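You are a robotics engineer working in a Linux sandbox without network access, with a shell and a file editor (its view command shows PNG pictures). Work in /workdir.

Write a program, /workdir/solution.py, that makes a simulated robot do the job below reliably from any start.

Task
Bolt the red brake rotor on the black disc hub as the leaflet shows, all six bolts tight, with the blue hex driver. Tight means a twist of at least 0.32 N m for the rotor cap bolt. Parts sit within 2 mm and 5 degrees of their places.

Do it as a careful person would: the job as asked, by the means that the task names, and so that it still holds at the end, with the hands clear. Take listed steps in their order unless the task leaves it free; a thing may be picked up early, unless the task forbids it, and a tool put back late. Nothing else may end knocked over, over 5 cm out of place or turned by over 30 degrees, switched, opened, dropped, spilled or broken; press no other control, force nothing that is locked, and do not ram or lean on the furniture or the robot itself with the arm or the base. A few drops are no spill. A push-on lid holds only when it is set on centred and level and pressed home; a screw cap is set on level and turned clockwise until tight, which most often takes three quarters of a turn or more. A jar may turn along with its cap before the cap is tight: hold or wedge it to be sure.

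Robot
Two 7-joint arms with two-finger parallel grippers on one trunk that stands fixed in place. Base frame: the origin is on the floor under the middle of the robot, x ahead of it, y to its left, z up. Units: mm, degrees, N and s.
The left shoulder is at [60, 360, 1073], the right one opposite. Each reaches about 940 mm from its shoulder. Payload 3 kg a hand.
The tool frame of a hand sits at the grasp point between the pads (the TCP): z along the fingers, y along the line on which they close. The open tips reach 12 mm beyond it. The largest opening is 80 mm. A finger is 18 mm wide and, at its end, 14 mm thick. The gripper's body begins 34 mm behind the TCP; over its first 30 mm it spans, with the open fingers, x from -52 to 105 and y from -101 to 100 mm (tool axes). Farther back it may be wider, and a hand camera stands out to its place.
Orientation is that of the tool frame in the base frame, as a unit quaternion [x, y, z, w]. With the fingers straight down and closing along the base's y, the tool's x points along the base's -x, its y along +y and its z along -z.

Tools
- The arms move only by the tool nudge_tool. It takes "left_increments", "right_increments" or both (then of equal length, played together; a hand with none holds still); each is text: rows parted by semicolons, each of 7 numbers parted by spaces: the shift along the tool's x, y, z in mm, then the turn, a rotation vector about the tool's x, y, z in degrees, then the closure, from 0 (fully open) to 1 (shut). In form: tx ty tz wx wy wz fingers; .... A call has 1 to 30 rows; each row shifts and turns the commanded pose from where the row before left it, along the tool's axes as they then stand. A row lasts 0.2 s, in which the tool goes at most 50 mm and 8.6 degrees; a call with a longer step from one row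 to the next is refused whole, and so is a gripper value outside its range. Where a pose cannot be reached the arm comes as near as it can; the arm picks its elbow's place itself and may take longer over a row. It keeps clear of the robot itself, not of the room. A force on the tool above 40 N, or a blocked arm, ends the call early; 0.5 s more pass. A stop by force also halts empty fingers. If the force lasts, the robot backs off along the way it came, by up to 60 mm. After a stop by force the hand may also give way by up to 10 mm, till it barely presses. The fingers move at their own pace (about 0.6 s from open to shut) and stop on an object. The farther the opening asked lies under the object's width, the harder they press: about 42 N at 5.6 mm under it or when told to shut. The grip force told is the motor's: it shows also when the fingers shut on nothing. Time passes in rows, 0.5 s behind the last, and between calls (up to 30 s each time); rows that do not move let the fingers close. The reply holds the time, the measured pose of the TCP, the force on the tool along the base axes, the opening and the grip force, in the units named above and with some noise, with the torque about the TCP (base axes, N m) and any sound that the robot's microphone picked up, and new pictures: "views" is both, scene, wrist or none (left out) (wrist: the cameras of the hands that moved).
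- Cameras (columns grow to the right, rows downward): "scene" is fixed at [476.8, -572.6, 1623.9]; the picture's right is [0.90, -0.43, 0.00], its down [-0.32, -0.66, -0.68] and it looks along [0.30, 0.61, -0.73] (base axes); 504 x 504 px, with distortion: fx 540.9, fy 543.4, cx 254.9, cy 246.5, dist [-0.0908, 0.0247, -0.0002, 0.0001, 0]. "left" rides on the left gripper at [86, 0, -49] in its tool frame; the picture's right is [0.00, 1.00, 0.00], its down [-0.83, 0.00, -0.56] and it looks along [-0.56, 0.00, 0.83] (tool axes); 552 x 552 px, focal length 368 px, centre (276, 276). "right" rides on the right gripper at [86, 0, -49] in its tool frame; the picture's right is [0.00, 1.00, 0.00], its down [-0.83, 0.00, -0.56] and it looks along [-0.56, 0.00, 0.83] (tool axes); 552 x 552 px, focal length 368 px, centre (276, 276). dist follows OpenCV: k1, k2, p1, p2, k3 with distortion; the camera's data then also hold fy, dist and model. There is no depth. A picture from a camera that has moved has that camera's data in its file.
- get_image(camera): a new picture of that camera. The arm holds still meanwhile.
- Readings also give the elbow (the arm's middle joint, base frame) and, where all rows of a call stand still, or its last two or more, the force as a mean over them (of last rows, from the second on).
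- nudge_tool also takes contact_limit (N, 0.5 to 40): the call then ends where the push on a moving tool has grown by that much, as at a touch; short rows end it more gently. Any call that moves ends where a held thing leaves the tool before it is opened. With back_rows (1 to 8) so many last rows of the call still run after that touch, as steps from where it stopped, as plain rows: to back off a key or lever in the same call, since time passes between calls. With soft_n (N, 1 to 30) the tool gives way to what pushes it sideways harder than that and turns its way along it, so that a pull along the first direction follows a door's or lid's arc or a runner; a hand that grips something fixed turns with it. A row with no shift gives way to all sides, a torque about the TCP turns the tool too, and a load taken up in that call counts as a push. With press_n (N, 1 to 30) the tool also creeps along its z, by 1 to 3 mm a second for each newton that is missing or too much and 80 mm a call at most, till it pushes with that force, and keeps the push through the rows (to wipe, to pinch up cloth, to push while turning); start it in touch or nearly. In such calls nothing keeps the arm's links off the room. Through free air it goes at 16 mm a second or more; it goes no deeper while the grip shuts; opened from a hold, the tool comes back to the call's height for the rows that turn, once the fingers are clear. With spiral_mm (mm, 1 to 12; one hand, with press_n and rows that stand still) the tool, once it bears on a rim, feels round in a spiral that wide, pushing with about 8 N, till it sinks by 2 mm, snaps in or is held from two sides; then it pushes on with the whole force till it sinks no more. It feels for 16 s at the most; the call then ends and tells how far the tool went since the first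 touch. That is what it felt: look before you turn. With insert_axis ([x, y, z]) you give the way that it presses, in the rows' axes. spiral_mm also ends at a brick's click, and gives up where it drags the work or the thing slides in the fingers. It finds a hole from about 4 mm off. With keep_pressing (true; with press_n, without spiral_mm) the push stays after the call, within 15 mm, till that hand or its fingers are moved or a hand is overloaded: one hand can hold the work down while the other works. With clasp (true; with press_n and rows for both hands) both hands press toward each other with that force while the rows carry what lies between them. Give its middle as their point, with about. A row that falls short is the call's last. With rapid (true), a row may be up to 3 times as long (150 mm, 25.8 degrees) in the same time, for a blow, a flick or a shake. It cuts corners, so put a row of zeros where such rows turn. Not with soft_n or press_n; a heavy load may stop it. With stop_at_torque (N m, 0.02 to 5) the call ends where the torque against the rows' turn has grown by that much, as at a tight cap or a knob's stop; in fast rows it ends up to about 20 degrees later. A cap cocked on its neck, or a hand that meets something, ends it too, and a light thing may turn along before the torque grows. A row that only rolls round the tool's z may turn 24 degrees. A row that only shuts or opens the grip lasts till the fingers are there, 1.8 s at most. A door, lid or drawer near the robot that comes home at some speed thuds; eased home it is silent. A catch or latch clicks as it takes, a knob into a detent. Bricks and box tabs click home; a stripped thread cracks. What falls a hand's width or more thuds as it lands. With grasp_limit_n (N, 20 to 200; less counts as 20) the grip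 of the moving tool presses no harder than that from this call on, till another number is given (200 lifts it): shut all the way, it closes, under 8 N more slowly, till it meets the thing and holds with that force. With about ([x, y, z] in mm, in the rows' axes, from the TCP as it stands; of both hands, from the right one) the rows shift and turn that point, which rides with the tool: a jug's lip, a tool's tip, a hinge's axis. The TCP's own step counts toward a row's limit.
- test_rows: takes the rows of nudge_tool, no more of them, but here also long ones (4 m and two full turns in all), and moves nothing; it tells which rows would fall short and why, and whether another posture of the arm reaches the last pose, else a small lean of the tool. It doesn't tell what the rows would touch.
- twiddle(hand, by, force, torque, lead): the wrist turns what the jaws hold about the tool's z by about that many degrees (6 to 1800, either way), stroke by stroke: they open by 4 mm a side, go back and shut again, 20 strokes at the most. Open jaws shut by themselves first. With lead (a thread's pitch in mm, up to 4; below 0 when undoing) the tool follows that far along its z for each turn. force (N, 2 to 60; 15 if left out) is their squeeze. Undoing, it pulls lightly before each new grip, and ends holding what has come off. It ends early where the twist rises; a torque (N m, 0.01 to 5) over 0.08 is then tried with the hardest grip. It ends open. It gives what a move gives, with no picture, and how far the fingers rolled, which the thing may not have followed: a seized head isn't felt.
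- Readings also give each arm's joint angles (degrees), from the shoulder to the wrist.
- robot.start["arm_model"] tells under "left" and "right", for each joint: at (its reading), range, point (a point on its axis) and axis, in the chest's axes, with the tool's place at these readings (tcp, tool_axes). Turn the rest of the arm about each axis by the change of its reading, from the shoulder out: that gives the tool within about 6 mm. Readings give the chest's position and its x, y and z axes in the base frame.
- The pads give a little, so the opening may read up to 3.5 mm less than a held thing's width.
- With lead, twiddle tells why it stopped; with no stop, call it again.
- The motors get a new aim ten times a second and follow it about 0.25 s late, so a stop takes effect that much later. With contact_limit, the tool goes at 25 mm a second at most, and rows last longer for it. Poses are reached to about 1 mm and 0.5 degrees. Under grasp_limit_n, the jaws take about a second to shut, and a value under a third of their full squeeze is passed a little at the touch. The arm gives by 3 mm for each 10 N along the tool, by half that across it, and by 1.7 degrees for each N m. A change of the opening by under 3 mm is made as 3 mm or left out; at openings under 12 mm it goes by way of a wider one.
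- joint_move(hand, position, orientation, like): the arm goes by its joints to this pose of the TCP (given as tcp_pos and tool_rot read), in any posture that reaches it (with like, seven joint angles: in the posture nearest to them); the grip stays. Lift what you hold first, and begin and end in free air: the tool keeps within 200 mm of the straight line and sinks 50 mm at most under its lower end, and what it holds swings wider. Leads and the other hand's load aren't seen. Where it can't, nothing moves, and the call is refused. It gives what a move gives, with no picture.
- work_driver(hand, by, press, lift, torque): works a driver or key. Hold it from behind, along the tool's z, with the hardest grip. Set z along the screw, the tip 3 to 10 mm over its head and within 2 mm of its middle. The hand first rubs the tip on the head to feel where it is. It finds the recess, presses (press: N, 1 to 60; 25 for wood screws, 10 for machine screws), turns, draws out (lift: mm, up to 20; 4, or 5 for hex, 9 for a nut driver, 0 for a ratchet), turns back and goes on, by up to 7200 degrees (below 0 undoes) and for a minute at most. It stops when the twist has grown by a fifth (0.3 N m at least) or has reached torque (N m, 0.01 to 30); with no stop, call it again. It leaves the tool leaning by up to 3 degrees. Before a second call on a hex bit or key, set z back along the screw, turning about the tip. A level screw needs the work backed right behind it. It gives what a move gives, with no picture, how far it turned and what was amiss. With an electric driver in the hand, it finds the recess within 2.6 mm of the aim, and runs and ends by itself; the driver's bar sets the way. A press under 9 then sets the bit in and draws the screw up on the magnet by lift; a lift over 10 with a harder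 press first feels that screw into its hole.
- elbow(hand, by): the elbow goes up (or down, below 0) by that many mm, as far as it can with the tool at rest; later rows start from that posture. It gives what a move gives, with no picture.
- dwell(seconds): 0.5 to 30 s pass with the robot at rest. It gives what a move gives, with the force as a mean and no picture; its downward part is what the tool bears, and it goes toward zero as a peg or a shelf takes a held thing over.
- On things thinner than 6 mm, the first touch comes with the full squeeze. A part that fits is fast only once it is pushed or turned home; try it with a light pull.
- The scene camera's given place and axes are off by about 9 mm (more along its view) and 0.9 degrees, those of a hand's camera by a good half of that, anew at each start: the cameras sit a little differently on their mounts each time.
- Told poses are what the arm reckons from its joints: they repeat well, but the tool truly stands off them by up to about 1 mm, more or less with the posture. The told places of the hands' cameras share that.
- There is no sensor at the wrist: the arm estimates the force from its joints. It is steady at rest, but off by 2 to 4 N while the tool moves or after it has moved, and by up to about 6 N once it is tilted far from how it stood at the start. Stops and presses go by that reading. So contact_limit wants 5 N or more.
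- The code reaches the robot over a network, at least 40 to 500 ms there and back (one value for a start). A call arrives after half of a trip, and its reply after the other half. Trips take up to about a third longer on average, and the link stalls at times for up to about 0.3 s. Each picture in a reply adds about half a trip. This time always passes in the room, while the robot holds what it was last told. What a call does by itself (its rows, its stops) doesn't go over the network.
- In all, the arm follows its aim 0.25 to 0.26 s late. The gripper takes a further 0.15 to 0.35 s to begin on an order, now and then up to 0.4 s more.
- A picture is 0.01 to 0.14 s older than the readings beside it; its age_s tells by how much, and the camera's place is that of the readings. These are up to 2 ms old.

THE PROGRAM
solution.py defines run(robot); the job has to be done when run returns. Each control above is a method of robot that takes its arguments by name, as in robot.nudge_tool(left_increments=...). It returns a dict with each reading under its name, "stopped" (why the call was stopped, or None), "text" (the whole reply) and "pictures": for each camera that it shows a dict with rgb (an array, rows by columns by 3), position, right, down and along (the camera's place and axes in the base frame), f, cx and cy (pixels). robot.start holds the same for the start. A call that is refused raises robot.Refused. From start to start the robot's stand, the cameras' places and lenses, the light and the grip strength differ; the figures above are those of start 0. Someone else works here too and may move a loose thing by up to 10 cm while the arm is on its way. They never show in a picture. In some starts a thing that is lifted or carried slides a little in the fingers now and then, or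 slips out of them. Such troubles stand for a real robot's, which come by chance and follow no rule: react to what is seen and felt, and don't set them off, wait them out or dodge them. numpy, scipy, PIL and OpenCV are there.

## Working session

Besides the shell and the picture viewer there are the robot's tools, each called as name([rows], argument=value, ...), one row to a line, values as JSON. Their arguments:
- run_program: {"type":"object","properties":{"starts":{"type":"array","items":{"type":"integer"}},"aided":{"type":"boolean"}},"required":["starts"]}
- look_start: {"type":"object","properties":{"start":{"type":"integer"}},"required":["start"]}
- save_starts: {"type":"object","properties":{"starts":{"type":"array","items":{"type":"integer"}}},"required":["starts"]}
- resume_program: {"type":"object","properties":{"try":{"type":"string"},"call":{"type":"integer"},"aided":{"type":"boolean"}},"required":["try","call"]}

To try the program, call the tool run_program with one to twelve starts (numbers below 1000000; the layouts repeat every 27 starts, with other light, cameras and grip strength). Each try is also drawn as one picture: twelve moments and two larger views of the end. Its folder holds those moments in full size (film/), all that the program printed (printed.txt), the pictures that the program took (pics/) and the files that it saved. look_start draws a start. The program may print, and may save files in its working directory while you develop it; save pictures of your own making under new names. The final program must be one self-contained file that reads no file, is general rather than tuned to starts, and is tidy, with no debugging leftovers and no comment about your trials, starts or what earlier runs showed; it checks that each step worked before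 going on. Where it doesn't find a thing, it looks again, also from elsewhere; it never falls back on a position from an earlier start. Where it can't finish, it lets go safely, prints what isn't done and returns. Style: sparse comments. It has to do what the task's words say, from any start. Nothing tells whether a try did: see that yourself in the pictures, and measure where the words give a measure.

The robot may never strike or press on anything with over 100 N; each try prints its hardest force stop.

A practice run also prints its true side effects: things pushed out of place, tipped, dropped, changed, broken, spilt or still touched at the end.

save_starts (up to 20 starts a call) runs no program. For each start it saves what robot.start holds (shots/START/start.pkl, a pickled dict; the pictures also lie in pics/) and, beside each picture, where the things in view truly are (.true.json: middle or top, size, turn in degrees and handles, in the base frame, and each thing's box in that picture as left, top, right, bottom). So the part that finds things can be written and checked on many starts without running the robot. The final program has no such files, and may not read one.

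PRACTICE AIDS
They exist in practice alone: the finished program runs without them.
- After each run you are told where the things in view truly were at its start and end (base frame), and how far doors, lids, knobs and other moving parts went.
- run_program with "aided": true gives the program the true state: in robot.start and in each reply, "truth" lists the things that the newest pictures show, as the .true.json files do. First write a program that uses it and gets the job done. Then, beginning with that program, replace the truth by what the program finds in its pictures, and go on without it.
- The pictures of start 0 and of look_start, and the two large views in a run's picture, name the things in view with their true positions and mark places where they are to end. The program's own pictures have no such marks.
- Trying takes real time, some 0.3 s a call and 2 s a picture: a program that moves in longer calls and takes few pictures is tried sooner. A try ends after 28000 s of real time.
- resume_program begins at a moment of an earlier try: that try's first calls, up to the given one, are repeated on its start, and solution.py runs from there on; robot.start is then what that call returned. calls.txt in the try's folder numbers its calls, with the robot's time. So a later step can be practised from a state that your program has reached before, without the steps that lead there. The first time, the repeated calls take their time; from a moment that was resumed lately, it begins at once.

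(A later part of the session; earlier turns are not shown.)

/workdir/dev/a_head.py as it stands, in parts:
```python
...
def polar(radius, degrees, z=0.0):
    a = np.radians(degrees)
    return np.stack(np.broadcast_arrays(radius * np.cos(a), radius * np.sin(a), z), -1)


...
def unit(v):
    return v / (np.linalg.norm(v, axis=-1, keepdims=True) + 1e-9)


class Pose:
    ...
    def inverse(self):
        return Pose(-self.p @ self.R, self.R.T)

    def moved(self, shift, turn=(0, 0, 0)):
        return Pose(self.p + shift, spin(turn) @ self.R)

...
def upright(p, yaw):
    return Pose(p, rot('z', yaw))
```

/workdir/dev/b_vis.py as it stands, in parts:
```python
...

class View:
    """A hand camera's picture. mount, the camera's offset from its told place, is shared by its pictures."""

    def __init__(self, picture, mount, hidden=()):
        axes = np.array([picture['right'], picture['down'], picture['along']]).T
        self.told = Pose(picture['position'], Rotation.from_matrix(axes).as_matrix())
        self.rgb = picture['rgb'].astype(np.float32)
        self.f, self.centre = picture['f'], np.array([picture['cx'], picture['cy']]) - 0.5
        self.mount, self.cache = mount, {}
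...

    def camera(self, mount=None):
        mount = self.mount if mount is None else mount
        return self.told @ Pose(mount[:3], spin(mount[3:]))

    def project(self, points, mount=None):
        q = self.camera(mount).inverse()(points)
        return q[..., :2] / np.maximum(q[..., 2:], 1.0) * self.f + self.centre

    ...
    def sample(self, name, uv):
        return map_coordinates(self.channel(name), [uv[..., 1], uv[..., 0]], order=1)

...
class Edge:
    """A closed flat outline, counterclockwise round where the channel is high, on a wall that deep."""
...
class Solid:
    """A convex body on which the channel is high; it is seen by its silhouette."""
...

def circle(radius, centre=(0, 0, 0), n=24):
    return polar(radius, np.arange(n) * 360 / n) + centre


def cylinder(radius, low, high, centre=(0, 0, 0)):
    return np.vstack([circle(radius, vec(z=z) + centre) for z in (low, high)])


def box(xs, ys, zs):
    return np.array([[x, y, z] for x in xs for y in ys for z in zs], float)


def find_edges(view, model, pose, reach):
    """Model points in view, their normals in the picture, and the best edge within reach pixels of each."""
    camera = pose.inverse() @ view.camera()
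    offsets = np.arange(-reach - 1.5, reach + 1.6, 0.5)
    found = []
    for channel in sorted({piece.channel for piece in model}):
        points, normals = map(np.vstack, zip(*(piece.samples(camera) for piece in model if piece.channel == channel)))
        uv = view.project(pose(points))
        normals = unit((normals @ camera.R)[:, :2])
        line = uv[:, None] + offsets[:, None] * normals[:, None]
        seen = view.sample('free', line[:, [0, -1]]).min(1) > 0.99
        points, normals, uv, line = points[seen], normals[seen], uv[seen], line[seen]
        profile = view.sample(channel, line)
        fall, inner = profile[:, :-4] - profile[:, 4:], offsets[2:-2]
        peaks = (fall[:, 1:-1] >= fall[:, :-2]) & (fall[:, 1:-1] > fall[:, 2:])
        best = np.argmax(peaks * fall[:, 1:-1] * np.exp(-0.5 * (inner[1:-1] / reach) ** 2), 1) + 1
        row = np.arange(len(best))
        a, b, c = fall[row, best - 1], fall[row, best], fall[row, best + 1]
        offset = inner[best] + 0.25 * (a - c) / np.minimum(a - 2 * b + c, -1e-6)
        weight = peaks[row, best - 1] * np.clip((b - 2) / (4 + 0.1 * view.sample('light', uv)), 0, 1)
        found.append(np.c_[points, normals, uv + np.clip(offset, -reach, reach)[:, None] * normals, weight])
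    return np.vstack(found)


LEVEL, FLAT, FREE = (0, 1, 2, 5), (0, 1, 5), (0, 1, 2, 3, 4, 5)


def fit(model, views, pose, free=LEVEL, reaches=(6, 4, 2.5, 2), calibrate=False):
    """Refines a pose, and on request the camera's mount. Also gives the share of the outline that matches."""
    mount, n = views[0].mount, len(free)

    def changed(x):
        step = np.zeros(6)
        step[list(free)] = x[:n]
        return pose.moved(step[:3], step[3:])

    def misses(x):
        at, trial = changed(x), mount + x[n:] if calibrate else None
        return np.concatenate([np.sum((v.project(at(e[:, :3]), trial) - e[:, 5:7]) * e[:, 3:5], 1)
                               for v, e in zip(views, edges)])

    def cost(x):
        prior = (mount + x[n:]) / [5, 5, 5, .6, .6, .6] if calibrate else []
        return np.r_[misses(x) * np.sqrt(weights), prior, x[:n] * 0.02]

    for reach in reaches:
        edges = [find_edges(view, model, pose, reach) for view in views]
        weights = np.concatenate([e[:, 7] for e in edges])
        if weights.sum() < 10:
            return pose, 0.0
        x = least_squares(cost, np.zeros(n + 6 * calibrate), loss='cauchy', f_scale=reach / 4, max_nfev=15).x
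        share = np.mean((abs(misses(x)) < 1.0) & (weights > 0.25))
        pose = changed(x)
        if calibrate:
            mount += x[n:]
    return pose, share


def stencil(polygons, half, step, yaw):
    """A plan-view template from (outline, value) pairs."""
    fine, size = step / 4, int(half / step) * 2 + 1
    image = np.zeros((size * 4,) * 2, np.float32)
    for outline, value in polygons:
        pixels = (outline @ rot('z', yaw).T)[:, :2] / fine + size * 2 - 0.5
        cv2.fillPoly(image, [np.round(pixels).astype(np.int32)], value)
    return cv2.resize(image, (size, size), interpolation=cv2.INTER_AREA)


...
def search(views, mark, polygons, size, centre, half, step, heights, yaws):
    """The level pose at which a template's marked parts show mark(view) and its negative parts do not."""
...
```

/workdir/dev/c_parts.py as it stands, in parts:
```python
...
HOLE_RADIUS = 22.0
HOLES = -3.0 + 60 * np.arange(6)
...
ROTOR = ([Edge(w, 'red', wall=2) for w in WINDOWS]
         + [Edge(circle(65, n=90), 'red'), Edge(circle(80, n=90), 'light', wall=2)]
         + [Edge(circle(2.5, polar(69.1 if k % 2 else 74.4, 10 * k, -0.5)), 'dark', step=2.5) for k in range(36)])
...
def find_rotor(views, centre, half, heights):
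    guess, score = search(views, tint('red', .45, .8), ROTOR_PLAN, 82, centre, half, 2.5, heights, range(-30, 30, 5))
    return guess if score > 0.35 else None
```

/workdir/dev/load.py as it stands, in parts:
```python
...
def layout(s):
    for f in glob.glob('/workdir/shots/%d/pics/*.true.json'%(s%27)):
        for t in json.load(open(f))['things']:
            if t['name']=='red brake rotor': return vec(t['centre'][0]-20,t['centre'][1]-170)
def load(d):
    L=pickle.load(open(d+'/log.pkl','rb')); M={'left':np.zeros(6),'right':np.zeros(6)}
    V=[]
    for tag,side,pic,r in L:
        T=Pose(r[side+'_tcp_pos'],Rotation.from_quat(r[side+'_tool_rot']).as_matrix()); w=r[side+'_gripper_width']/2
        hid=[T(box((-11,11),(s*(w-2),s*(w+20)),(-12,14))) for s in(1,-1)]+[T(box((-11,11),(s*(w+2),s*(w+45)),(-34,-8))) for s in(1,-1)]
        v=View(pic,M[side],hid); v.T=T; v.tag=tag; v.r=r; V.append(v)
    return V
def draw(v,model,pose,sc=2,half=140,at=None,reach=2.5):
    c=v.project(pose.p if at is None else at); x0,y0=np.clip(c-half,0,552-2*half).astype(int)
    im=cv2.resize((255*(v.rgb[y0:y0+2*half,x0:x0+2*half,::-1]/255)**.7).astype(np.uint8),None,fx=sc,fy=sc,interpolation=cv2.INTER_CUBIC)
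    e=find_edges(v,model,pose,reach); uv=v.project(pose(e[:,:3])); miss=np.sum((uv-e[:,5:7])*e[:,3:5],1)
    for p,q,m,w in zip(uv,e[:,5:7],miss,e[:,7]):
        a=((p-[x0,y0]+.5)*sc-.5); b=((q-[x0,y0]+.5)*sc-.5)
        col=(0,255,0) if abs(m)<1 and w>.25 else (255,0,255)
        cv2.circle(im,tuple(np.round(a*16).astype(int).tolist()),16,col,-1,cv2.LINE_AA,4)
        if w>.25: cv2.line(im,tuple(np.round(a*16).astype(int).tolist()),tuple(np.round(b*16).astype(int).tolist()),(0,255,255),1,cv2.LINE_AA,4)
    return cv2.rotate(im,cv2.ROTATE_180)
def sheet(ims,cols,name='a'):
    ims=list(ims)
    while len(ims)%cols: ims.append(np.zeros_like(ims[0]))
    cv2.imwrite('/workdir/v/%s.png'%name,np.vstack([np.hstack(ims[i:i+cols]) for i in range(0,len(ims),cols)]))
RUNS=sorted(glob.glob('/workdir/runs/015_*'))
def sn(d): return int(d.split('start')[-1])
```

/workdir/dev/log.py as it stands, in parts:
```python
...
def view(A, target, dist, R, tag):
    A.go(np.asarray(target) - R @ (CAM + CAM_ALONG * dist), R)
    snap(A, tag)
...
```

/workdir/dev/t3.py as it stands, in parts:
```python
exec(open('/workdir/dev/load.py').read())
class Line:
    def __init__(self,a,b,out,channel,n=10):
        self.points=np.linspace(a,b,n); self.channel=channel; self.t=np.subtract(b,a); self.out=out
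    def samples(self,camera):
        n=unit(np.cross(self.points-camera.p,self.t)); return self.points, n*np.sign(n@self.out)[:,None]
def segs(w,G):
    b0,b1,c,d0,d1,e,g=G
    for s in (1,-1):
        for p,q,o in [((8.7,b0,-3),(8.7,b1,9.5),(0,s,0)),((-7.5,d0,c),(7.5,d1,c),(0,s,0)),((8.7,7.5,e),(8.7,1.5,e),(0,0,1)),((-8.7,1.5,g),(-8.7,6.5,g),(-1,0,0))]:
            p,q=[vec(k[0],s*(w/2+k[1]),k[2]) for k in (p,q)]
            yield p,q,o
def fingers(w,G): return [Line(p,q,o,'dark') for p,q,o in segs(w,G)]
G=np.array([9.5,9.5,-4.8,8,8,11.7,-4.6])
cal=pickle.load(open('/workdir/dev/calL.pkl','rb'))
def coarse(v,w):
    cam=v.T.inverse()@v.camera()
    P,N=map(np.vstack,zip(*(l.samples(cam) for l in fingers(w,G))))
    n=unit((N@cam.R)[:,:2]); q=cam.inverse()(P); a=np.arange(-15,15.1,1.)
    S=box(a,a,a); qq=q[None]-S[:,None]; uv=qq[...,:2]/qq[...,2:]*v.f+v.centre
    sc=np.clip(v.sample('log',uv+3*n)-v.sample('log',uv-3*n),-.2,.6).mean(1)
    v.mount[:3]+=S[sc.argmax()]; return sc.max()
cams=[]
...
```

```bash
cd /workdir; python3 - <<'EOF'
s=open('dev/t3.py').read()
s=s.replace("-.2,.6).mean(1)\n","-.2,.6).reshape(len(S),8,-1).mean(2); sc=sc[:,[0,1,4,5]].min(1)+sc.mean(1)\n")
s=s.replace("G=np.array([9.5,9.5,-4.8,8,8,11.7,-4.6])","G=np.array([9.6,9.55,-4.76,8.14,8.12,11.2,-4.3])")
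open('dev/t3.py','w').write(s)
EOF
time python3 dev/t3.py
```

```text
0 1.0776634 [ 2.    1.    0.    0.1  -0.74 -0.19] [ 3.58  0.43  0.56  0.1  -0.74 -0.19] 0.82753366 [-1.  1. -1.  0.  0.  0.]
10 0.8940375 [ 3.   -5.    2.    0.28 -0.68 -0.24] [ 4.01 -5.57  1.88  0.28 -0.68 -0.24] 0.9327589 [ 2. -6.  4.  0.  0.  0.]
13 0.864597 [ 5.   -3.   10.   -0.34  0.13 -0.01] [ 4.26 -1.96  9.14 -0.34  0.13 -0.01] 1.0932484 [0. 2. 2. 0. 0. 0.]
2 0.94573975 [ 1.    0.   -9.    0.33 -0.39  0.6 ] [ 0.84  1.88 -9.34  0.33 -0.39  0.6 ] 1.0820796 [  0.  -5. -11.   0.   0.   0.]
3 0.93712664 [ 2.   -1.    6.   -0.43 -0.19  0.6 ] [ 2.98 -0.73  6.54 -0.43 -0.19  0.6 ] 1.0706848 [-6.  3.  5.  0.  0.  0.]
4 0.87042123 [-1.   -2.   -3.   -0.02 -0.31  0.7 ] [-1.63 -2.01 -2.71 -0.02 -0.31  0.7 ] 0.94726455 [-1. -3.  8.  0.  0.  0.]
5 0.9207508 [-1.    0.    1.    0.27 -0.59  0.23] [-1.39  0.64  1.77  0.27 -0.59  0.23] 1.0315967 [ 1. -1.  8.  0.  0.  0.]
7 0.9399249 [-4.    0.    6.   -0.03  0.1  -0.58] [-3.46 -1.38  6.35 -0.03  0.1  -0.58] 1.112103 [  5.  -3. -14.   0.   0.   0.]
6 [ 9.69  9.59 -4.76  8.17  8.19 11.17 -4.32] 1.066124828982518
4 [ 9.69  9.58 -4.72  8.16  8.21 11.12 -4.33] 0.7700450294791945
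2.5 [ 9.68  9.54 -4.73  8.18  8.17 11.1  -4.33] 0.5572030578702054
2 [ 9.63  9.58 -4.72  8.18  8.14 11.09 -4.33] 0.4217779155072765
0 [-0.06 -0.01] [0.4 0.4] [0.23 0.05]
1 [0.15 0.1 ] [0.4 0.4] [-0.13  0.02]
2 [-0.06  0.19] [0.29 0.41] [-0.04  0.03]
3 [ 0.25 -0.13] [0.36 0.38] [-0.29 -0.54]
4 [-0.02 -0.03] [0.49 0.44] [0.26 0.42]
5 [-0.15 -0.08] [0.37 0.31] [ 0.21 -0.02]
6 [-0.25  0.06] [0.66 0.76] [0.06 0.35]
7 [ 0.19 -0.01] [0.36 0.54] [ 0.05 -0.14]
[ 2.16  1.01  0.37  0.09 -0.69 -0.16] [-1.42  0.58 -0.19 -0.01  0.05  0.03]
[-0.94  0.79 -1.48  0.04  0.35  0.91] None
[ 3.32 -5.2   2.04  0.28 -0.53  0.15] [-0.69  0.37  0.16  0.    0.15  0.39]
[ 1.46 -5.63  4.41 -0.04  0.07 -0.29] None
[ 4.46 -2.55 10.27 -0.37  0.15  0.04] [ 0.2  -0.59  1.13 -0.03  0.03  0.05]
[-0.23  1.98  0.82 -0.07 -0.04 -0.01] None
[ 0.95  0.08 -8.6   0.33 -0.41  0.6 ] [ 0.11 -1.8   0.74  0.01 -0.01 -0.01]
[  0.99  -5.05 -10.23   0.11   0.07   0.36] None
[ 2.32 -0.47  6.75 -0.46 -0.16  0.48] [-0.66  0.26  0.22 -0.04  0.04 -0.12]
[-6.62  1.95  4.84  0.39  0.04  0.2 ] None
[-1.15 -2.34 -2.43  0.04 -0.31  0.75] [ 0.48 -0.33  0.28  0.05 -0.    0.06]
[-0.66 -1.98  8.51 -0.2   0.11  0.06] None
[-0.89  0.04  0.92  0.27 -0.55  0.27] [ 0.5  -0.6  -0.85  0.    0.04  0.04]
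[ 1.72 -0.63  8.15 -0.12  0.07 -0.13] None
[-3.55 -0.33  5.93 -0.01  0.14 -0.54] [-0.09  1.04 -0.42  0.03  0.03  0.04]
[  3.35  -2.85 -13.36  -0.05   0.17  -0.06] None
real	0m47.310s
user	0m39.927s
sys	0m0.966s
```

```bash
cd /workdir; cat > dev/t4.py <<'EOF'
exec(open('/workdir/dev/load.py').read())
A=[]
for d in RUNS:
    for v in load(d):
        c=v.T.inverse()@v.told; A.append(np.r_[c.p,c.R.ravel()])
np.set_printoptions(precision=4); print(np.median(A,0),np.std(A,0))
print(np.degrees(np.arcsin(-np.mean(A,0)[3+2])))
EOF
python3 dev/t4.py
```

```text
[ 85.8102  -0.0837 -48.9016   0.0003  -0.827   -0.5622   1.       0.0001   0.0006  -0.0004  -0.5622   0.827 ] [0.6355 0.6674 0.6208 0.0023 0.0009 0.0013 0.     0.002  0.0019 0.0014 0.0013 0.0009]
34.20145044815727
```

```bash
cd /workdir; cat > dev/t4.py <<'EOF'
exec(open('/workdir/dev/load.py').read())
np.set_printoptions(precision=4)
for side in('left','right'):
  A=[]
  for s in range(27):
    r=pickle.load(open('shots/%d/start.pkl'%s,'rb')); v=View(r['pictures'][side],np.zeros(6))
    T=Pose(r[side+'_tcp_pos'],Rotation.from_quat(r[side+'_tool_rot']).as_matrix())
    c=T.inverse()@v.told; A.append(np.r_[c.p,c.R.ravel()])
  print(np.mean(A,0),np.std(A,0))
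V=load(RUNS[0])
for v in V:
    c=v.T.inverse()@v.told; print(v.tag,c.p,v.r['time'])
EOF
python3 dev/t4.py
```

```text
[ 85.9518  -0.2495 -48.6813  -0.0002  -0.8271  -0.5621   1.      -0.0001  -0.0003   0.0002  -0.5621   0.8271] [0.5856 0.6124 0.1666 0.0012 0.0006 0.0008 0.     0.001  0.001  0.0008 0.0008 0.0006]
[ 85.7112   0.1243 -48.7438  -0.0001  -0.8271  -0.562    1.       0.      -0.0003   0.0002  -0.562    0.8271] [1.0602 0.5585 0.6867 0.0011 0.0006 0.0009 0.     0.001  0.0009 0.0008 0.0009 0.0006]
survey [ 86.1     -0.5012 -49.4011] 1.2
survey [ 86.7012   0.6234 -49.1976] 3.3
rotor [ 86.8597   0.3529 -49.0045] 5.7
rotor [ 86.6305  -1.0514 -49.1131] 8.6
rotor [ 85.1719   0.6989 -49.2147] 13.2
rotor [ 86.8762   0.4762 -49.0289] 16.1
hub [ 86.2971  -0.2815 -48.2642] 19.5
hub [ 86.2815  -0.0795 -49.2097] 21.2
rack [ 86.5444  -0.7532 -48.9289] 26.8
rack [ 86.4697  -0.6091 -49.0134] 28.7
rack [ 86.591    0.4929 -48.6235] 32.0
rack [ 85.5839  -0.6233 -49.4   ] 36.8
drv [ 86.3696  -0.4704 -49.1129] 41.0
drv [ 86.8361   0.5526 -48.7556] 44.3
hub [ 86.8459  -0.5142 -48.842 ] 47.3
bolt [ 86.3621   0.1555 -49.1445] 51.9
grip [ 86.5305   0.1305 -49.2227] 56.1
held [ 86.5615  -0.0451 -49.1451] 58.4
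held [ 86.571   -0.5793 -48.5623] 60.9
held [ 86.8071   0.369  -48.6316] 63.7
back [ 86.8093  -0.1302 -49.1323] 71.0
```

```bash
cd /workdir; cat > dev/t4.py <<'EOF'
exec(open('/workdir/dev/load.py').read())
np.set_printoptions(precision=2)
N=np.array([[0,-.8271,-.5621],[1,0,0],[0,-.5621,.8271]])
for d in RUNS:
  s=sn(d); V=load(d)
  r=pickle.load(open('shots/%d/start.pkl'%s,'rb'))
  for side,idx in(('left',range(1,8)),('right',[0]+list(range(8,21)))):
    v=View(r['pictures'][side],np.zeros(6))
    T=Pose(r[side+'_tcp_pos'],Rotation.from_quat(r[side+'_tool_rot']).as_matrix())
    c=T.inverse()@v.told
    C=np.array([(V[i].T.inverse()@V[i].told).p for i in idx])
    print(s,side,c.p,Rotation.from_matrix(c.R@N.T).as_rotvec(degrees=True),'|',C.mean(0),C.std(0), C[-5] if side=='right' else '')
print(V[16].r['text'])
EOF
python3 dev/t4.py
```

```text
0 left [ 86.5    0.39 -48.6 ] [0.03 0.   0.09] | [ 86.4    0.11 -49.  ] [0.55 0.58 0.31] 
0 right [ 86.1  -0.9 -48.9] [-0.    0.05  0.07] | [ 86.5   -0.18 -48.99] [0.32 0.44 0.27] [ 86.53   0.13 -49.22]
10 left [ 85.8    0.43 -49.  ] [-0.06  0.06 -0.14] | [ 85.89   0.38 -48.7 ] [0.25 0.44 0.38] 
10 right [ 86.7   -0.12 -49.13] [-0.07  0.07 -0.15] | [ 86.29   0.4  -48.77] [0.52 0.43 0.55] [ 85.87   0.53 -48.98]
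13 left [ 86.7   -0.87 -48.7 ] [-0.   -0.06 -0.03] | [ 86.42  -0.6  -48.7 ] [0.56 0.61 0.53] 
13 right [ 85.3  -0.2 -49. ] [-0.03 -0.06  0.05] | [ 85.79  -0.58 -49.18] [0.5  0.44 0.39] [ 86.26  -1.   -49.34]
2 left [ 85.7  -0.7 -48.7] [-0.03 -0.05 -0.04] | [ 85.8   -0.74 -48.32] [0.54 0.25 0.48] 
2 right [ 85.1    0.43 -49.3 ] [-0.02  0.   -0.08] | [ 85.45   0.02 -48.85] [0.27 0.54 0.33] [ 85.27  -0.77 -49.08]
3 left [ 85.9   1.  -48.7] [ 0.02  0.09 -0.03] | [ 86.09   0.62 -48.75] [0.43 0.54 0.31] 
3 right [ 86.9   -0.1  -49.03] [ 0.01  0.06 -0.02] | [ 86.37   0.31 -48.86] [0.36 0.66 0.4 ] [ 86.16   0.86 -49.04]
4 left [ 86.2  -0.5 -48.9] [-0.    0.07  0.05] | [ 85.89  -0.65 -48.85] [0.52 0.39 0.28] 
4 right [ 85.3    0.2  -48.93] [-0.03  0.02  0.07] | [ 85.54  -0.32 -49.27] [0.36 0.55 0.37] [ 85.76  -0.7  -48.94]
5 left [ 85.1  -0.8 -48.3] [ 0.01 -0.01  0.01] | [ 85.25  -0.49 -48.55] [0.39 0.21 0.82] 
5 right [ 85.6   0.7 -49.1] [-0.03  0.05 -0.01] | [ 85.28   0.45 -48.99] [0.49 0.73 0.28] [ 85.01  -0.07 -48.84]
7 left [ 86.6    0.58 -48.43] [ 0.02 -0.08  0.08] | [ 86.67   0.14 -48.61] [0.4  0.58 0.45] 
7 right [ 85.1  -0.7 -47.6] [ 0.06 -0.02  0.02] | [ 85.36  -0.25 -47.4 ] [0.48 0.56 0.36] [ 85.63   0.17 -47.62]
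time: 54.2
left_tcp_pos: [539.8, 279.9, 1080.1]
left_tool_rot: [0.001, 1.0, 0.001, 0.001]
left_ft_force: [-1.1, -1.2, -0.7]
left_mean force: [-1.06, -1.18, -0.76]
left_torque: [0.22, -0.2, -0.06]
left_gripper_width: 79.9
left_grasp_force: 0.1
left_joint angles: [13.7, -10.8, -4.0, 129.5, -1.0, 61.3, 10.1]
left_elbow: [82.0, 361.1, 1399.0]
right_tcp_pos: [590.0, -220.1, 840.3]
right_tool_rot: [-0.707, 0.707, 0.001, 0.0]
right_ft_force: [1.1, 0.0, 0.9]
right_mean force: [1.12, 0.0, 0.85]
right_torque: [0.07, -0.08, 0.21]
right_gripper_width: 7.3
right_grasp_force: 24.9
right_joint angles: [10.4, 21.8, 4.2, 127.6, -3.0, 30.7, -73.1]
right_elbow: [250.1, -319.2, 1336.1]
right joints allow a turn about the tool's z of: [230.0, -170.0]
chest position: [0.1, -0.2, 1072.7]
chest axes: [[1.0, 0.0, 0.0], [0.0, 1.0, 0.0], [0.0, 0.0, 1.0]]
```

```bash
cd /workdir; python3 - <<'EOF'
s=open('dev/load.py').read()
s=s.replace("v=View(pic,M[side],hid); v.T=T;","v=View(pic,M[side],hid); v.T0=T; v.T=v.told@NOM.inverse();")
s=s.replace("def load(d):","NOM=Pose([86,0,-48.9],Rotation.from_matrix([[0,-.8271,-.5621],[1,0,0],[0,-.5621,.8271]]).as_matrix())\ndef load(d):")
open('dev/load.py','w').write(s)
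EOF
python3 dev/t3.py | tail -28
cat > dev/t5.py <<'EOF'
exec(open('/workdir/dev/load.py').read())
for d in RUNS:
  for mode in 'ab':
    V=load(d); J=layout(sn(d)); tr=J+[20,170,839]
    if mode=='b':
        for v in V: v.told=Pose(v.T0.p,v.T.R)@NOM
    p,q=fit(ROTOR,[V[2]],find_rotor([V[2]],tr,30,[830,840,850]))
    p3,q3=fit(ROTOR,V[2:4],p,reaches=(12,8,5,3,2),calibrate=True)
    p4,q4=fit(ROTOR,V[2:6],p3,reaches=(8,5,3,2),calibrate=True)
    p4,q4=fit(ROTOR,V[1:6],p4,reaches=(8,5,3,2),calibrate=True)
    E=np.array([fit(ROTOR,[v],p4,LEVEL)[0].p-p4.p for v in V[1:6]])
    print(sn(d),mode,p4.p-tr,'%.2f %.2f'%(p4.yaw,q4),V[2].mount,np.sqrt((E**2).mean(0)))
EOF
python3 dev/t5.py
```

```text
6 [ 9.63  9.59 -4.76  8.06  8.03 11.14 -4.28] 0.19658755041265685
4 [ 9.59  9.56 -4.76  8.03  8.   11.1  -4.28] 0.1844517216131209
2.5 [ 9.57  9.53 -4.76  8.02  7.99 11.08 -4.29] 0.17490546806127805
2 [ 9.55  9.51 -4.75  8.02  7.99 11.06 -4.3 ] 0.1674625540265488
0 [-0.1  -0.04] [0.24 0.17] [0.32 0.29]
1 [-0.01 -0.02] [0.15 0.13] [-0.04  0.12]
2 [-0.08  0.12] [0.13 0.18] [-0.14  0.02]
3 [ 0.23 -0.15] [0.23 0.23] [ 0.05 -0.19]
4 [-0.09 -0.05] [0.13 0.09] [0.42 0.54]
5 [ 0.04 -0.  ] [0.13 0.11] [ 0.   -0.09]
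6 [-0.16  0.09] [0.18 0.29] [0.02 0.43]
7 [ 0.13 -0.26] [0.22 0.34] [ 0.18 -0.15]
[ 2.8   0.72 -0.09  0.14 -0.76 -0.11] [-0.78  0.29 -0.65  0.04 -0.03  0.09]
[-0.79  0.74 -1.29  0.03 -0.02  0.6 ] None
[ 3.82 -5.18  1.79  0.31 -0.71 -0.16] [-0.19  0.39 -0.09  0.04 -0.04  0.08]
[ 2.16 -5.9   4.47  0.07  0.02 -0.2 ] None
[ 4.13 -2.72  9.75 -0.31  0.18 -0.03] [-0.13 -0.76  0.61  0.03  0.06 -0.02]
[-0.91  2.41  1.61 -0.14  0.16  0.16] None
[ 0.81  0.14 -7.94  0.28 -0.43  0.61] [-0.03 -1.73  1.4  -0.04 -0.04  0.  ]
[ 0.29 -4.66 -9.35 -0.08  0.21  0.29] None
[ 2.98 -0.84  7.08 -0.44 -0.18  0.62] [-0.   -0.11  0.54 -0.02  0.02  0.02]
[-5.74  1.18  5.3  -0.06  0.06  0.29] None
[-1.91 -2.21 -2.3   0.02 -0.28  0.68] [-0.29 -0.19  0.41  0.03  0.02 -0.02]
[-1.35 -1.03  8.93  0.02  0.15 -0.02] None
[-1.3   0.17  2.06  0.24 -0.66  0.24] [ 0.1  -0.47  0.28 -0.03 -0.06  0.01]
[ 1.8   0.41  8.97 -0.08 -0.02 -0.15] None
[-2.88 -0.76  6.11 -0.07  0.13 -0.59] [ 0.58  0.61 -0.24 -0.03  0.02 -0.01]
[  3.28  -3.14 -11.63   0.03   0.13   0.01] None
0 a [-0.45  1.16 -1.67] -10.20 0.87 [ 3.58  0.43  0.56  0.1  -0.74 -0.19] [0.41 0.41 0.38]
0 b [ 0.35  0.4  -0.35] -10.13 0.82 [ 3.53  1.29 -0.56  0.06 -0.77 -0.26] [0.65 0.41 0.46]
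10 a [ 0.17  0.64 -0.96] -9.97 0.88 [ 4.01 -5.57  1.88  0.28 -0.68 -0.24] [0.31 0.15 0.37]
10 b [ 0.19 -0.27  0.68] -9.95 0.85 [ 3.85 -4.2   1.04  0.31 -0.71 -0.28] [0.43 0.24 0.38]
13 a [-0.65 -1.23  0.22] -10.03 0.93 [ 4.26 -1.96  9.14 -0.34  0.13 -0.01] [0.31 0.1  0.3 ]
13 b [ 0.43 -0.59 -0.4 ] -10.14 0.88 [ 4.85 -3.75 10.2  -0.63 -0.01  0.02] [0.24 0.21 0.39]
2 a [0.56 0.01 1.12] -9.99 0.88 [ 0.84  1.88 -9.34  0.33 -0.39  0.6 ] [0.32 0.21 0.45]
2 b [ 0.65  0.85 -0.35] -9.81 0.86 [ 0.61 -0.29 -7.65  0.12 -0.32  0.46] [0.15 0.22 0.29]
3 a [-0.51  0.8  -0.66] -9.89 0.93 [ 2.98 -0.73  6.54 -0.43 -0.19  0.6 ] [0.28 0.09 0.36]
3 b [-0.81  0.04 -1.36] -10.14 0.82 [ 2.4  -2.06  7.56 -0.56 -0.12  0.86] [0.31 0.79 0.48]
4 a [-0.4  -0.96 -0.59] -10.03 0.94 [-1.63 -2.01 -2.71 -0.02 -0.31  0.7 ] [0.32 0.1  0.29]
4 b [-0.24 -0.05 -0.38] -10.08 0.92 [-1.23 -2.04 -2.75 -0.03 -0.38  0.71] [0.27 0.21 0.26]
5 a [ 0.84 -1.08 -0.67] -10.00 0.92 [-1.39  0.64  1.77  0.27 -0.59  0.23] [0.36 0.12 0.32]
5 b [ 0.85 -0.59 -0.54] -10.09 0.78 [-1.23  1.01  2.09  0.26 -0.62  0.31] [0.36 0.2  0.92]
7 a [-0.97 -0.34 -1.92] -9.61 0.89 [-3.46 -1.38  6.35 -0.03  0.1  -0.58] [0.2  0.22 0.23]
7 b [-0.45 -0.89 -2.07] -9.39 0.85 [-3.68 -1.14  6.33  0.04  0.15 -0.79] [0.21 0.46 0.21]
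```

```bash
cd /workdir; cat > dev/t6.py <<'EOF'
exec(open('/workdir/dev/load.py').read())
import re
for d in RUNS[:5]:
    V=load(d); E=[]
    for l in open(d+'/printed.txt'):
        m=re.search(r' e\[([^\]]*)\]',l)
        if m: E.append(np.array(m.group(1).split(),float))
    print(sn(d))
    A=[]
    for i,(v,e) in enumerate(zip(V,E)):
        if i in range(1,8): continue
        cmd=v.T0.p-e; A.append(np.r_[e,v.T.p-cmd])
        if d==RUNS[0] or d==RUNS[3]: print('  ',v.tag,cmd,e,v.T.p-cmd)
    print(np.std(A[:-2],0))
EOF
python3 dev/t6.py
```

```text
0
   survey [ 540. -260. 1080.] [-0.  -0.5  0.2] [-0.15 -1.22  0.61]
   rack [ 684.35 -100.    949.29] [ 0.75  0.4  -0.09] [ 0.36 -0.21  0.21]
   rack [ 609.25 -100.    942.2 ] [ 0.15 -0.2   0.3 ] [-0.39 -0.83 -0.08]
   rack [ 684.46 -131.41  954.77] [0.54 0.31 0.53] [ 0.21 -0.19  0.34]
   rack [674.05 -72.38 954.77] [ 0.65  0.28 -0.37] [ 0.27 -0.46  0.19]
   drv [ 754.59 -128.01 1035.17] [ 0.31 -0.09 -0.07] [-0.08 -0.75 -0.19]
   drv [ 790. -120.  985.] [-0.  -0.3 -0.1] [-0.23 -1.13 -0.22]
   hub [ 743.21   50.51 1040.17] [0.99 0.19 0.43] [ 0.29 -0.41  0.05]
   bolt [ 690. -170.  855.] [ 0.3  0.  -0.2] [ 0.04 -0.44 -0.1 ]
   grip [ 690.  -170.   840.5] [ 0.3  0.4 -0.4] [ 0.21 -0.15 -0.11]
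   held [ 690. -170.  870.] [ 0.2 -0.4  0.1] [ 0.14 -1.05  0.19]
   held [ 690. -170.  980.] [0.1 0.7 0.2] [ 0.03 -0.1  -0.14]
   held [ 690. -170.  855.] [-0.1  0.4 -0.3] [-0.42 -0.32 -0.4 ]
   back [ 690. -170.  890.] [-0.4 -0.4 -0.4] [-0.19 -1.13 -0.03]
[0.3  0.36 0.29 0.22 0.39 0.24]
10
[0.26 0.39 0.55 0.25 0.28 0.27]
13
[0.3  0.3  0.39 0.33 0.2  0.23]
2
   survey [ 540. -260. 1080.] [-0.2  0.   0.1] [ 0.66  0.56 -0.07]
   rack [ 634.35 -150.    949.29] [-0.25  0.3   0.41] [ 0.4   1.06 -0.62]
   rack [ 559.25 -150.    942.2 ] [-0.45  0.    0.2 ] [0.2  0.61 0.41]
   rack [ 634.46 -181.41  954.77] [-0.26  0.81  0.33] [0.35 1.1  0.01]
   rack [ 624.05 -122.38  954.77] [-0.15  0.18  0.13] [0.45 0.84 0.19]
   drv [ 704.59 -178.01 1035.17] [ 0.31  0.11 -0.17] [ 0.79  0.72 -0.25]
   drv [ 740. -170.  985.] [ 0.2  0.2 -0.4] [ 0.78  1.04 -0.41]
   hub [ 693.21    0.51 1040.17] [ 0.39 -0.51 -0.17] [ 0.86  0.6  -0.12]
   bolt [ 640. -220.  855.] [-0.3 -0.3 -0.6] [ 0.58  0.25 -0.48]
   grip [ 640.  -220.   840.5] [-0.1 -0.3 -0.1] [0.69 0.45 0.12]
   held [ 640. -220.  870.] [-0.2  0.3 -0.2] [0.27 0.97 0.14]
   held [ 640. -220.  980.] [ 0.1  0.7 -0.7] [ 0.37  1.27 -0.24]
   held [ 640. -220.  855.] [-0.3  0.2 -0.9] [-0.13  0.69 -0.61]
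   back [ 640. -220.  890.] [-0.1 -0.2 -1. ] [ 0.23  0.1  -0.69]
[0.25 0.37 0.34 0.21 0.29 0.29]
3
[0.34 0.4  0.32 0.27 0.26 0.31]
```

```bash
cd /workdir; python3 - <<'EOF'
s=open('dev/b_vis.py').read()
a=s.index('class View:'); b=s.index('    def camera(self')
s=s[:a]+'''CAMERA = Pose([86, 0, -48.9], Rotation.from_matrix([[0, -.8271, -.5621], [1, 0, 0], [0, -.5621, .8271]]).as_matrix())


class View:
    """A hand camera's picture. mount, the camera's offset from its told place, is shared by its pictures."""

    def __init__(self, picture, mount, opening):
        axes = np.array([picture['right'], picture['down'], picture['along']]).T
        self.told = Pose(picture['position'], Rotation.from_matrix(axes).as_matrix())
        self.tool = self.told @ CAMERA.inverse()
        self.rgb = picture['rgb'].astype(np.float32)
        self.f, self.centre = picture['f'], np.array([picture['cx'], picture['cy']]) - 0.5
        self.mount, self.opening = mount, opening
        self.cache = {'all': np.ones(self.rgb.shape[:2], np.float32)}
        self.cache['free'] = self.cache['all'].copy()
        for side in (1, -1):
            for ys, zs in (((-.5, 15), (-5, 12)), ((8, 30), (-34, -4))):
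                self.hide(self.tool(box((-9.5, 9.5), side * (opening / 2 + np.array(ys)), zs)))

    def hide(self, solid):
        cv2.fillConvexPoly(self.cache['free'], cv2.convexHull(self.project(solid).astype(np.int32)), 0)

'''+s[b:]
s=s.replace('''def circle(radius''','''class Line:
    """A straight edge; the channel falls toward outward."""

    def __init__(self, start, end, outward, channel, n=10):
        self.points, self.outward, self.channel = np.linspace(start, end, n), outward, channel

    def samples(self, camera):
        normals = unit(np.cross(self.points - camera.p, self.points[-1] - self.points[0]))
        return self.points, normals * np.sign(normals @ self.outward)[:, None]


def circle(radius''')
s=s.replace("def find_edges(view, model, pose, reach):","def find_edges(view, model, pose, reach, within='free'):").replace("seen = view.sample('free', line[:, [0, -1]]).min(1) > 0.99","seen = view.sample(within, line[:, [0, -1]]).min(1) > 0.99")
a=s.index('LEVEL, FLAT'); b=s.index('def stencil')
s=s[:a]+'''LEVEL, FLAT, FREE = (0, 1, 2, 5), (0, 1, 5), (0, 1, 2, 3, 4, 5)


def pad_outline(opening):
    edges = [((8.7, 9.55, -3), (8.7, 9.5, 9.5), (0, 1, 0)), ((-7.5, 8, -4.75), (7.5, 8, -4.75), (0, 1, 0)),
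             ((8.7, 7.5, 11.06), (8.7, 1.5, 11.06), (0, 0, 1)), ((-8.7, 1.5, -4.3), (-8.7, 6.5, -4.3), (-1, 0, 0))]
    return [Line(*((np.add(p, vec(y=opening / 2)) * side) for p in (a, b)), np.multiply(out, side), 'dark')
            for side in ([1, 1, 1], [1, -1, 1]) for a, b, out in edges]


def fit(model, views, pose, free=LEVEL, reaches=(6, 4, 2.5, 2), calibrate=False):
    """Refines a pose, and on request the camera's mount. Also gives the share of the outline that matches."""
    mount, n = views[0].mount, len(free)

    def changed(x):
        step = np.zeros(6)
        step[list(free)] = x[:n]
        return pose.moved(step[:3], step[3:])

    def misses(x):
        at, trial = changed(x), mount + x[n:] if calibrate else None
        return np.concatenate([np.sum((v.project((fixed or at)(e[:, :3]), trial) - e[:, 5:7]) * e[:, 3:5], 1)
                               for v, fixed, e in found])

    def cost(x):
        prior = (mount + x[n:]) / [5, 5, 5, .5, .5, .5] if calibrate else []
        return np.r_[misses(x) * np.sqrt(weights), prior, x[:n] * 0.02]

    for reach in reaches:
        found = [(v, None, find_edges(v, model, pose, reach)) for v in views if model]
        if calibrate:
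            found += [(v, v.tool, find_edges(v, pad_outline(v.opening), v.tool, reach, 'all')) for v in views]
        weights = np.concatenate([e[:, 7] for _, _, e in found])
        if weights.sum() < 8:
            return pose, 0.0
        x = least_squares(cost, np.zeros(n + 6 * calibrate), loss='cauchy', f_scale=reach / 4, max_nfev=15).x
        share = np.mean((abs(misses(x)) < 1.0) & (weights > 0.25))
        pose = changed(x)
        if calibrate:
            mount += x[n:]
    return pose, share


def seat_camera(view):
    """Finds the camera's place on its mount from the finger pads in its picture."""
    camera = view.tool.inverse() @ view.camera()
    points, normals = map(np.vstack, zip(*(line.samples(camera) for line in pad_outline(view.opening))))
    across = 3 * unit((normals @ camera.R)[:, :2])
    shifts = box(*[np.arange(-16, 16.5)] * 2, np.arange(-20, 20.5))
    q = camera.inverse()(points) - shifts[:, None]
    uv = np.float32(q[..., :2] / q[..., 2:] * view.f + view.centre)
    step = np.clip(view.sample('log', uv + across) - view.sample('log', uv - across), -.2, .6)
    step = step.reshape(len(shifts), 8, -1).mean(2)
    view.mount[:3] += shifts[np.argmax(step[:, [0, 1, 4, 5]].min(1) + step.mean(1))]
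    return fit([], [view], view.tool, (), calibrate=True)[1]


'''+s[b:]
open('dev/b_vis.py','w').write(s)
s=open('dev/load.py').read()
a=s.index('def load(d):'); b=s.index('def draw')
s=s[:a]+'''def load(d):
    L=pickle.load(open(d+'/log.pkl','rb')); M={'left':np.zeros(6),'right':np.zeros(6)}
    r=pickle.load(open('/workdir/shots/%d/start.pkl'%sn(d),'rb'))
    for side in M: seat_camera(View(r['pictures'][side],M[side],80))
    V=[]
    for tag,side,pic,r in L:
        v=View(pic,M[side],r[side+'_gripper_width']); v.tag=tag; v.r=r; V.append(v)
    return V
'''+s[b:]
open('dev/load.py','w').write(s)
EOF
cat > dev/t7.py <<'EOF'
exec(open('/workdir/dev/load.py').read())
for s in range(27):
    r=pickle.load(open('/workdir/shots/%d/start.pkl'%s,'rb')); o=[]
    for side in ('left','right'):
        m=np.zeros(6); t=time.time(); q=seat_camera(View(r['pictures'][side],m,80)); o+=[m,'%.2f %.1fs'%(q,time.time()-t)]
    print(s,*o)
for d in RUNS:
    V=load(d); J=layout(sn(d)); tr=J+[20,170,839]
    p,q=fit(ROTOR,[V[2]],find_rotor([V[2]],tr,30,[830,840,850]))
    p4,q4=fit(ROTOR,V[1:6],p,reaches=(8,5,3,2),calibrate=True)
    print(sn(d),p.p-tr,'%.2f'%p.yaw,p4.p-tr,'%.2f %.2f'%(p4.yaw,q4),V[2].mount)
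EOF
python3 dev/t7.py
```

```text
0 [ 2.19  0.52 -0.    0.01 -0.52 -0.25] 0.75 0.5s [-1.23  0.7  -1.19 -0.03  0.16  0.51] 0.82 0.3s
1 [ 2.42 -3.52 -2.22 -0.51  0.03 -0.3 ] 0.82 0.4s [ 3.11 -2.26  1.18 -0.52  0.05  0.1 ] 0.91 0.4s
2 [ 0.08 -0.37 -7.71 -0.01 -0.15  0.4 ] 0.81 0.3s [ 0.32 -4.45 -9.41  0.03  0.2   0.28] 0.97 0.3s
3 [ 2.61 -0.6   6.94 -0.29 -0.02  0.55] 0.86 0.5s [-5.11  1.19  5.28 -0.08 -0.21  0.45] 0.74 0.4s
4 [-1.84 -2.44 -2.19 -0.12 -0.31  0.7 ] 0.62 0.3s [-2.91 -0.39  8.61  0.52  0.89 -0.29] 0.81 0.3s
5 [-0.64  0.12  2.09  0.23 -0.96  0.32] 0.81 0.4s [ 1.5   0.38  9.01 -0.11  0.12 -0.22] 0.80 0.4s
6 [ 0.91  2.24  8.12 -0.03 -0.07  0.25] 0.81 0.4s [ 5.28 -0.71  7.26  0.03  0.4  -0.08] 0.86 0.3s
7 [-2.15 -0.43  5.93  0.15 -0.17 -0.43] 0.86 0.3s [  3.63  -3.35 -11.48  -0.11  -0.02   0.09] 0.97 0.3s
8 [-6.99 -1.74 -8.01 -0.05 -0.11 -0.27] 0.75 0.4s [ -1.22   1.67 -11.54  -0.09   0.    -0.29] 0.80 0.4s
9 [-3.75  3.97 -6.13  0.04 -0.48 -0.02] 0.74 0.4s [ 4.98  5.71  6.63  0.27  0.75 -0.55] 0.82 0.4s
10 [ 9.62 -2.29  1.21  2.06 -3.26  0.94] 0.72 0.4s [ 2.11 -5.77  4.39  0.16  0.03 -0.23] 0.89 0.3s
11 [ 2.73 -1.72 -1.76  0.07 -0.43 -0.03] 0.80 0.4s [ 0.75  2.2   6.16 -0.04 -0.11  0.07] 0.99 0.4s
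12 [ 5.21  2.01  7.04 -0.34 -0.26 -0.13] 0.72 0.4s [ 4.67 -8.38  9.65 -0.03 -0.18  0.84] 0.78 0.3s
13 [ 4.27 -2.16  9.45  0.07  0.12 -0.01] 1.00 0.4s [-1.2   2.34  1.68 -0.22  0.29  0.12] 0.94 0.3s
14 [ 2.07 -1.13  1.31  0.19 -0.52 -0.2 ] 0.80 0.5s [-3.11 -1.7  -6.56 -0.51 -0.97  0.26] 0.96 0.4s
15 [ 2.45 -2.33  1.11  0.01 -0.14  0.07] 0.74 0.7s [ 3.85  1.01  4.63 -1.06  0.39 -0.44] 0.90 0.4s
16 [-0.54 -4.87 -3.44  0.37  0.05  0.32] 0.88 0.4s [-5.73 -4.33  9.81 -0.01 -0.68  0.01] 0.89 0.5s
17 [ 1.25  0.97 -3.05 -0.07 -0.57  0.11] 0.80 0.5s [-1.86 -0.38 -0.52 -0.37 -0.16 -0.12] 1.00 0.3s
18 [ 0.97  4.03  5.48  0.68 -1.4   0.35] 0.75 0.4s [-4.96  5.24 -1.14 -0.1   0.03 -0.31] 0.96 0.4s
19 [ 8.73  0.53 -5.31  0.13 -3.31  1.94] 0.61 0.4s [ 0.67 -2.17  1.07  0.35  0.05 -0.09] 0.82 0.3s
20 [-0.56 -0.06 -2.36 -0.03  0.19  0.21] 0.68 0.3s [-2.98 -2.95 -0.12  0.12  0.03 -0.24] 0.69 0.3s
21 [-4.24  0.7  13.83 -0.03 -0.44  0.24] 0.99 0.6s [ 0.56  3.78  0.23 -0.35  0.21 -0.02] 0.79 0.9s
22 [ 1.86  1.4  -2.16 -0.02 -0.16  0.14] 0.66 0.6s [ 3.94 -1.58 -1.41 -0.09 -0.18 -0.45] 0.90 0.4s
23 [ 2.02  6.86  3.77  1.24 -1.36  0.71] 0.84 0.5s [-6.18 -1.35 -0.43  0.07  0.18  0.34] 0.68 1.0s
24 [ 0.94 -0.22  3.56  0.46 -0.19  0.41] 0.93 0.4s [-1.3  -2.35  5.37  0.13  0.37 -0.14] 0.94 0.4s
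25 [-3.17 -1.88 -3.77 -0.01 -0.05  0.67] 0.69 0.5s [ -3.32  -0.47 -11.39   0.21   0.76   0.08] 0.85 0.4s
26 [ 4.72 -0.51  8.75  0.04  0.34 -0.29] 0.96 0.4s [  1.86   0.48 -10.46   1.11  -1.91   1.18] 0.91 0.4s
0 [-0.5   0.69 -0.66] -10.10 [-0.65  1.02 -1.21] -10.20 0.85 [ 2.36  0.75 -0.04  0.13 -0.53 -0.12]
10 [-4.25 -2.89 -2.87] -11.76 [ 0.13  0.52 -0.61] -9.99 0.88 [ 3.61 -5.22  1.79  0.29 -0.62 -0.19]
13 [-1.8  -0.89 -1.26] -10.03 [-0.65 -1.11 -0.63] -10.02 0.92 [ 4.19 -2.85  9.86 -0.41  0.16 -0.02]
2 [ 0.66  0.37 -0.68] -9.74 [ 0.57  0.22 -0.5 ] -9.93 0.85 [ 0.56  0.02 -7.74  0.17 -0.31  0.59]
3 [-0.51  1.07 -1.31] -9.76 [-0.45  0.82 -0.97] -9.90 0.91 [ 3.02 -0.82  7.03 -0.41 -0.2   0.62]
4 [-0.36 -1.24 -0.65] -10.01 [-0.43 -0.98 -0.93] -10.01 0.92 [-1.94 -2.29 -2.28 -0.03 -0.25  0.7 ]
5 [ 0.56 -1.74 -0.75] -10.21 [ 0.82 -1.04 -1.07] -9.98 0.91 [-1.48  0.17  2.09  0.23 -0.57  0.21]
7 [-0.98 -0.19 -1.42] -9.86 [-0.83 -0.39 -1.41] -9.78 0.87 [-2.34 -0.58  6.09  0.05 -0.13 -0.5 ]
```

```bash
cd /workdir; python3 - <<'EOF'
s=open('dev/b_vis.py').read()
s=s.replace("prior = (mount + x[n:]) / [5, 5, 5, .5, .5, .5] if calibrate else []","prior = (mount + x[n:]) / np.repeat([5, .5 if model else .01], 3) if calibrate else []")
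s=s.replace("return np.r_[misses(x) * np.sqrt(weights), prior, x[:n] * 0.02]","return np.r_[softened(misses(x), reach / 4) * np.sqrt(weights), prior, x[:n] * 0.02]")
s=s.replace("x = least_squares(cost, np.zeros(n + 6 * calibrate), loss='cauchy', f_scale=reach / 4, max_nfev=15).x","x = least_squares(cost, np.zeros(n + 6 * calibrate), x_scale='jac', max_nfev=15).x")
s=s.replace("def fit(model, views","def softened(miss, scale):\n    return np.sign(miss) * scale * np.sqrt(np.log1p((miss / scale) ** 2))\n\n\ndef fit(model, views")
open('dev/b_vis.py','w').write(s)
EOF
cat >> dev/c_parts.py <<'EOF'


# Hub: the origin is on its axis, level with the tops of the six bosses.
HUB_HEIGHT = 121.0
PLATE = box((-62, 62), (-57, 57), (-HUB_HEIGHT, -107.5))
HUB = ([Edge(circle(2.3, polar(HOLE_RADIUS, a)), 'dark', step=1.5) for a in HOLES]
       + [Solid(cylinder(9.5, 5, 9.5), 'light', 2), Solid(PLATE, 'slate', 5)])
EOF
cat > dev/t8.py <<'EOF'
exec(open('/workdir/dev/load.py').read())
ims=[];cal={}
for d in RUNS:
    V=load(d); J=layout(sn(d)); tr=J+[20,170,839]
    p,q=fit(ROTOR,[V[2]],find_rotor([V[2]],tr,30,[830,840,850]))
    p4,q4=fit(ROTOR,V[1:6],p,reaches=(8,5,3,2),calibrate=True); cal[sn(d)]=V[2].mount.copy()
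    th=J+[45,0,930]
    h,q=fit(HUB[:6],V[6:8],upright(th+p4.p-tr,-90),reaches=(4,3,2,2))
    h2,q2=fit(HUB,V[6:8],h)
    print(sn(d),p4.p-tr,V[2].mount,'|',h.p-th,'%.2f %.2f'%(h.yaw,q),'|',h2.p-th,'%.2f %.2f'%(h2.yaw,q2))
    ims.append(draw(V[7],HUB,h,2.5,160,at=h([0,0,-50]),reach=5))
pickle.dump(cal,open('/workdir/dev/calL.pkl','wb'))
sheet(ims[:4],2)
EOF
python3 dev/t8.py
```

```text
0 [-0.65  1.02 -1.21] [ 2.35  0.75 -0.04  0.13 -0.53 -0.12] | [-0.58  0.79 -0.68] -90.20 0.74 | [-0.6   0.73 -0.69] -90.20 0.42
10 [ 0.12  0.52 -0.6 ] [ 3.6  -5.22  1.79  0.29 -0.61 -0.19] | [ 0.33  0.21 -0.89] -90.01 0.92 | [ 0.58  0.08 -1.13] -90.06 0.51
13 [-0.65 -1.11 -0.63] [ 4.19 -2.84  9.86 -0.41  0.16 -0.02] | [-0.44 -1.33 -0.54] -89.99 0.91 | [-0.09 -1.49 -0.93] -89.94 0.49
2 [ 0.57  0.22 -0.49] [ 0.55  0.02 -7.74  0.17 -0.31  0.58] | [0.36 0.28 0.08] -89.84 0.88 | [ 2.21 -0.65 -1.85] -89.79 0.50
3 [-0.46  0.82 -0.97] [ 3.02 -0.81  7.03 -0.41 -0.2   0.62] | [-0.52  0.95 -0.31] -89.80 0.77 | [-0.07  0.71 -0.84] -89.79 0.45
4 [-0.43 -0.98 -0.93] [-1.94 -2.29 -2.28 -0.03 -0.25  0.7 ] | [-0.14 -1.47 -1.42] -90.02 0.87 | [ 0.05 -1.58 -1.64] -90.06 0.43
5 [ 0.82 -1.04 -1.07] [-1.49  0.18  2.09  0.23 -0.57  0.21] | [ 1.38 -1.37 -1.29] -89.94 0.90 | [ 1.51 -1.46 -1.46] -89.97 0.47
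7 [-0.83 -0.39 -1.41] [-2.34 -0.58  6.09  0.05 -0.13 -0.5 ] | [-0.9  -0.09 -0.76] -89.69 0.88 | [-0.31 -0.39 -1.41] -89.73 0.50
```

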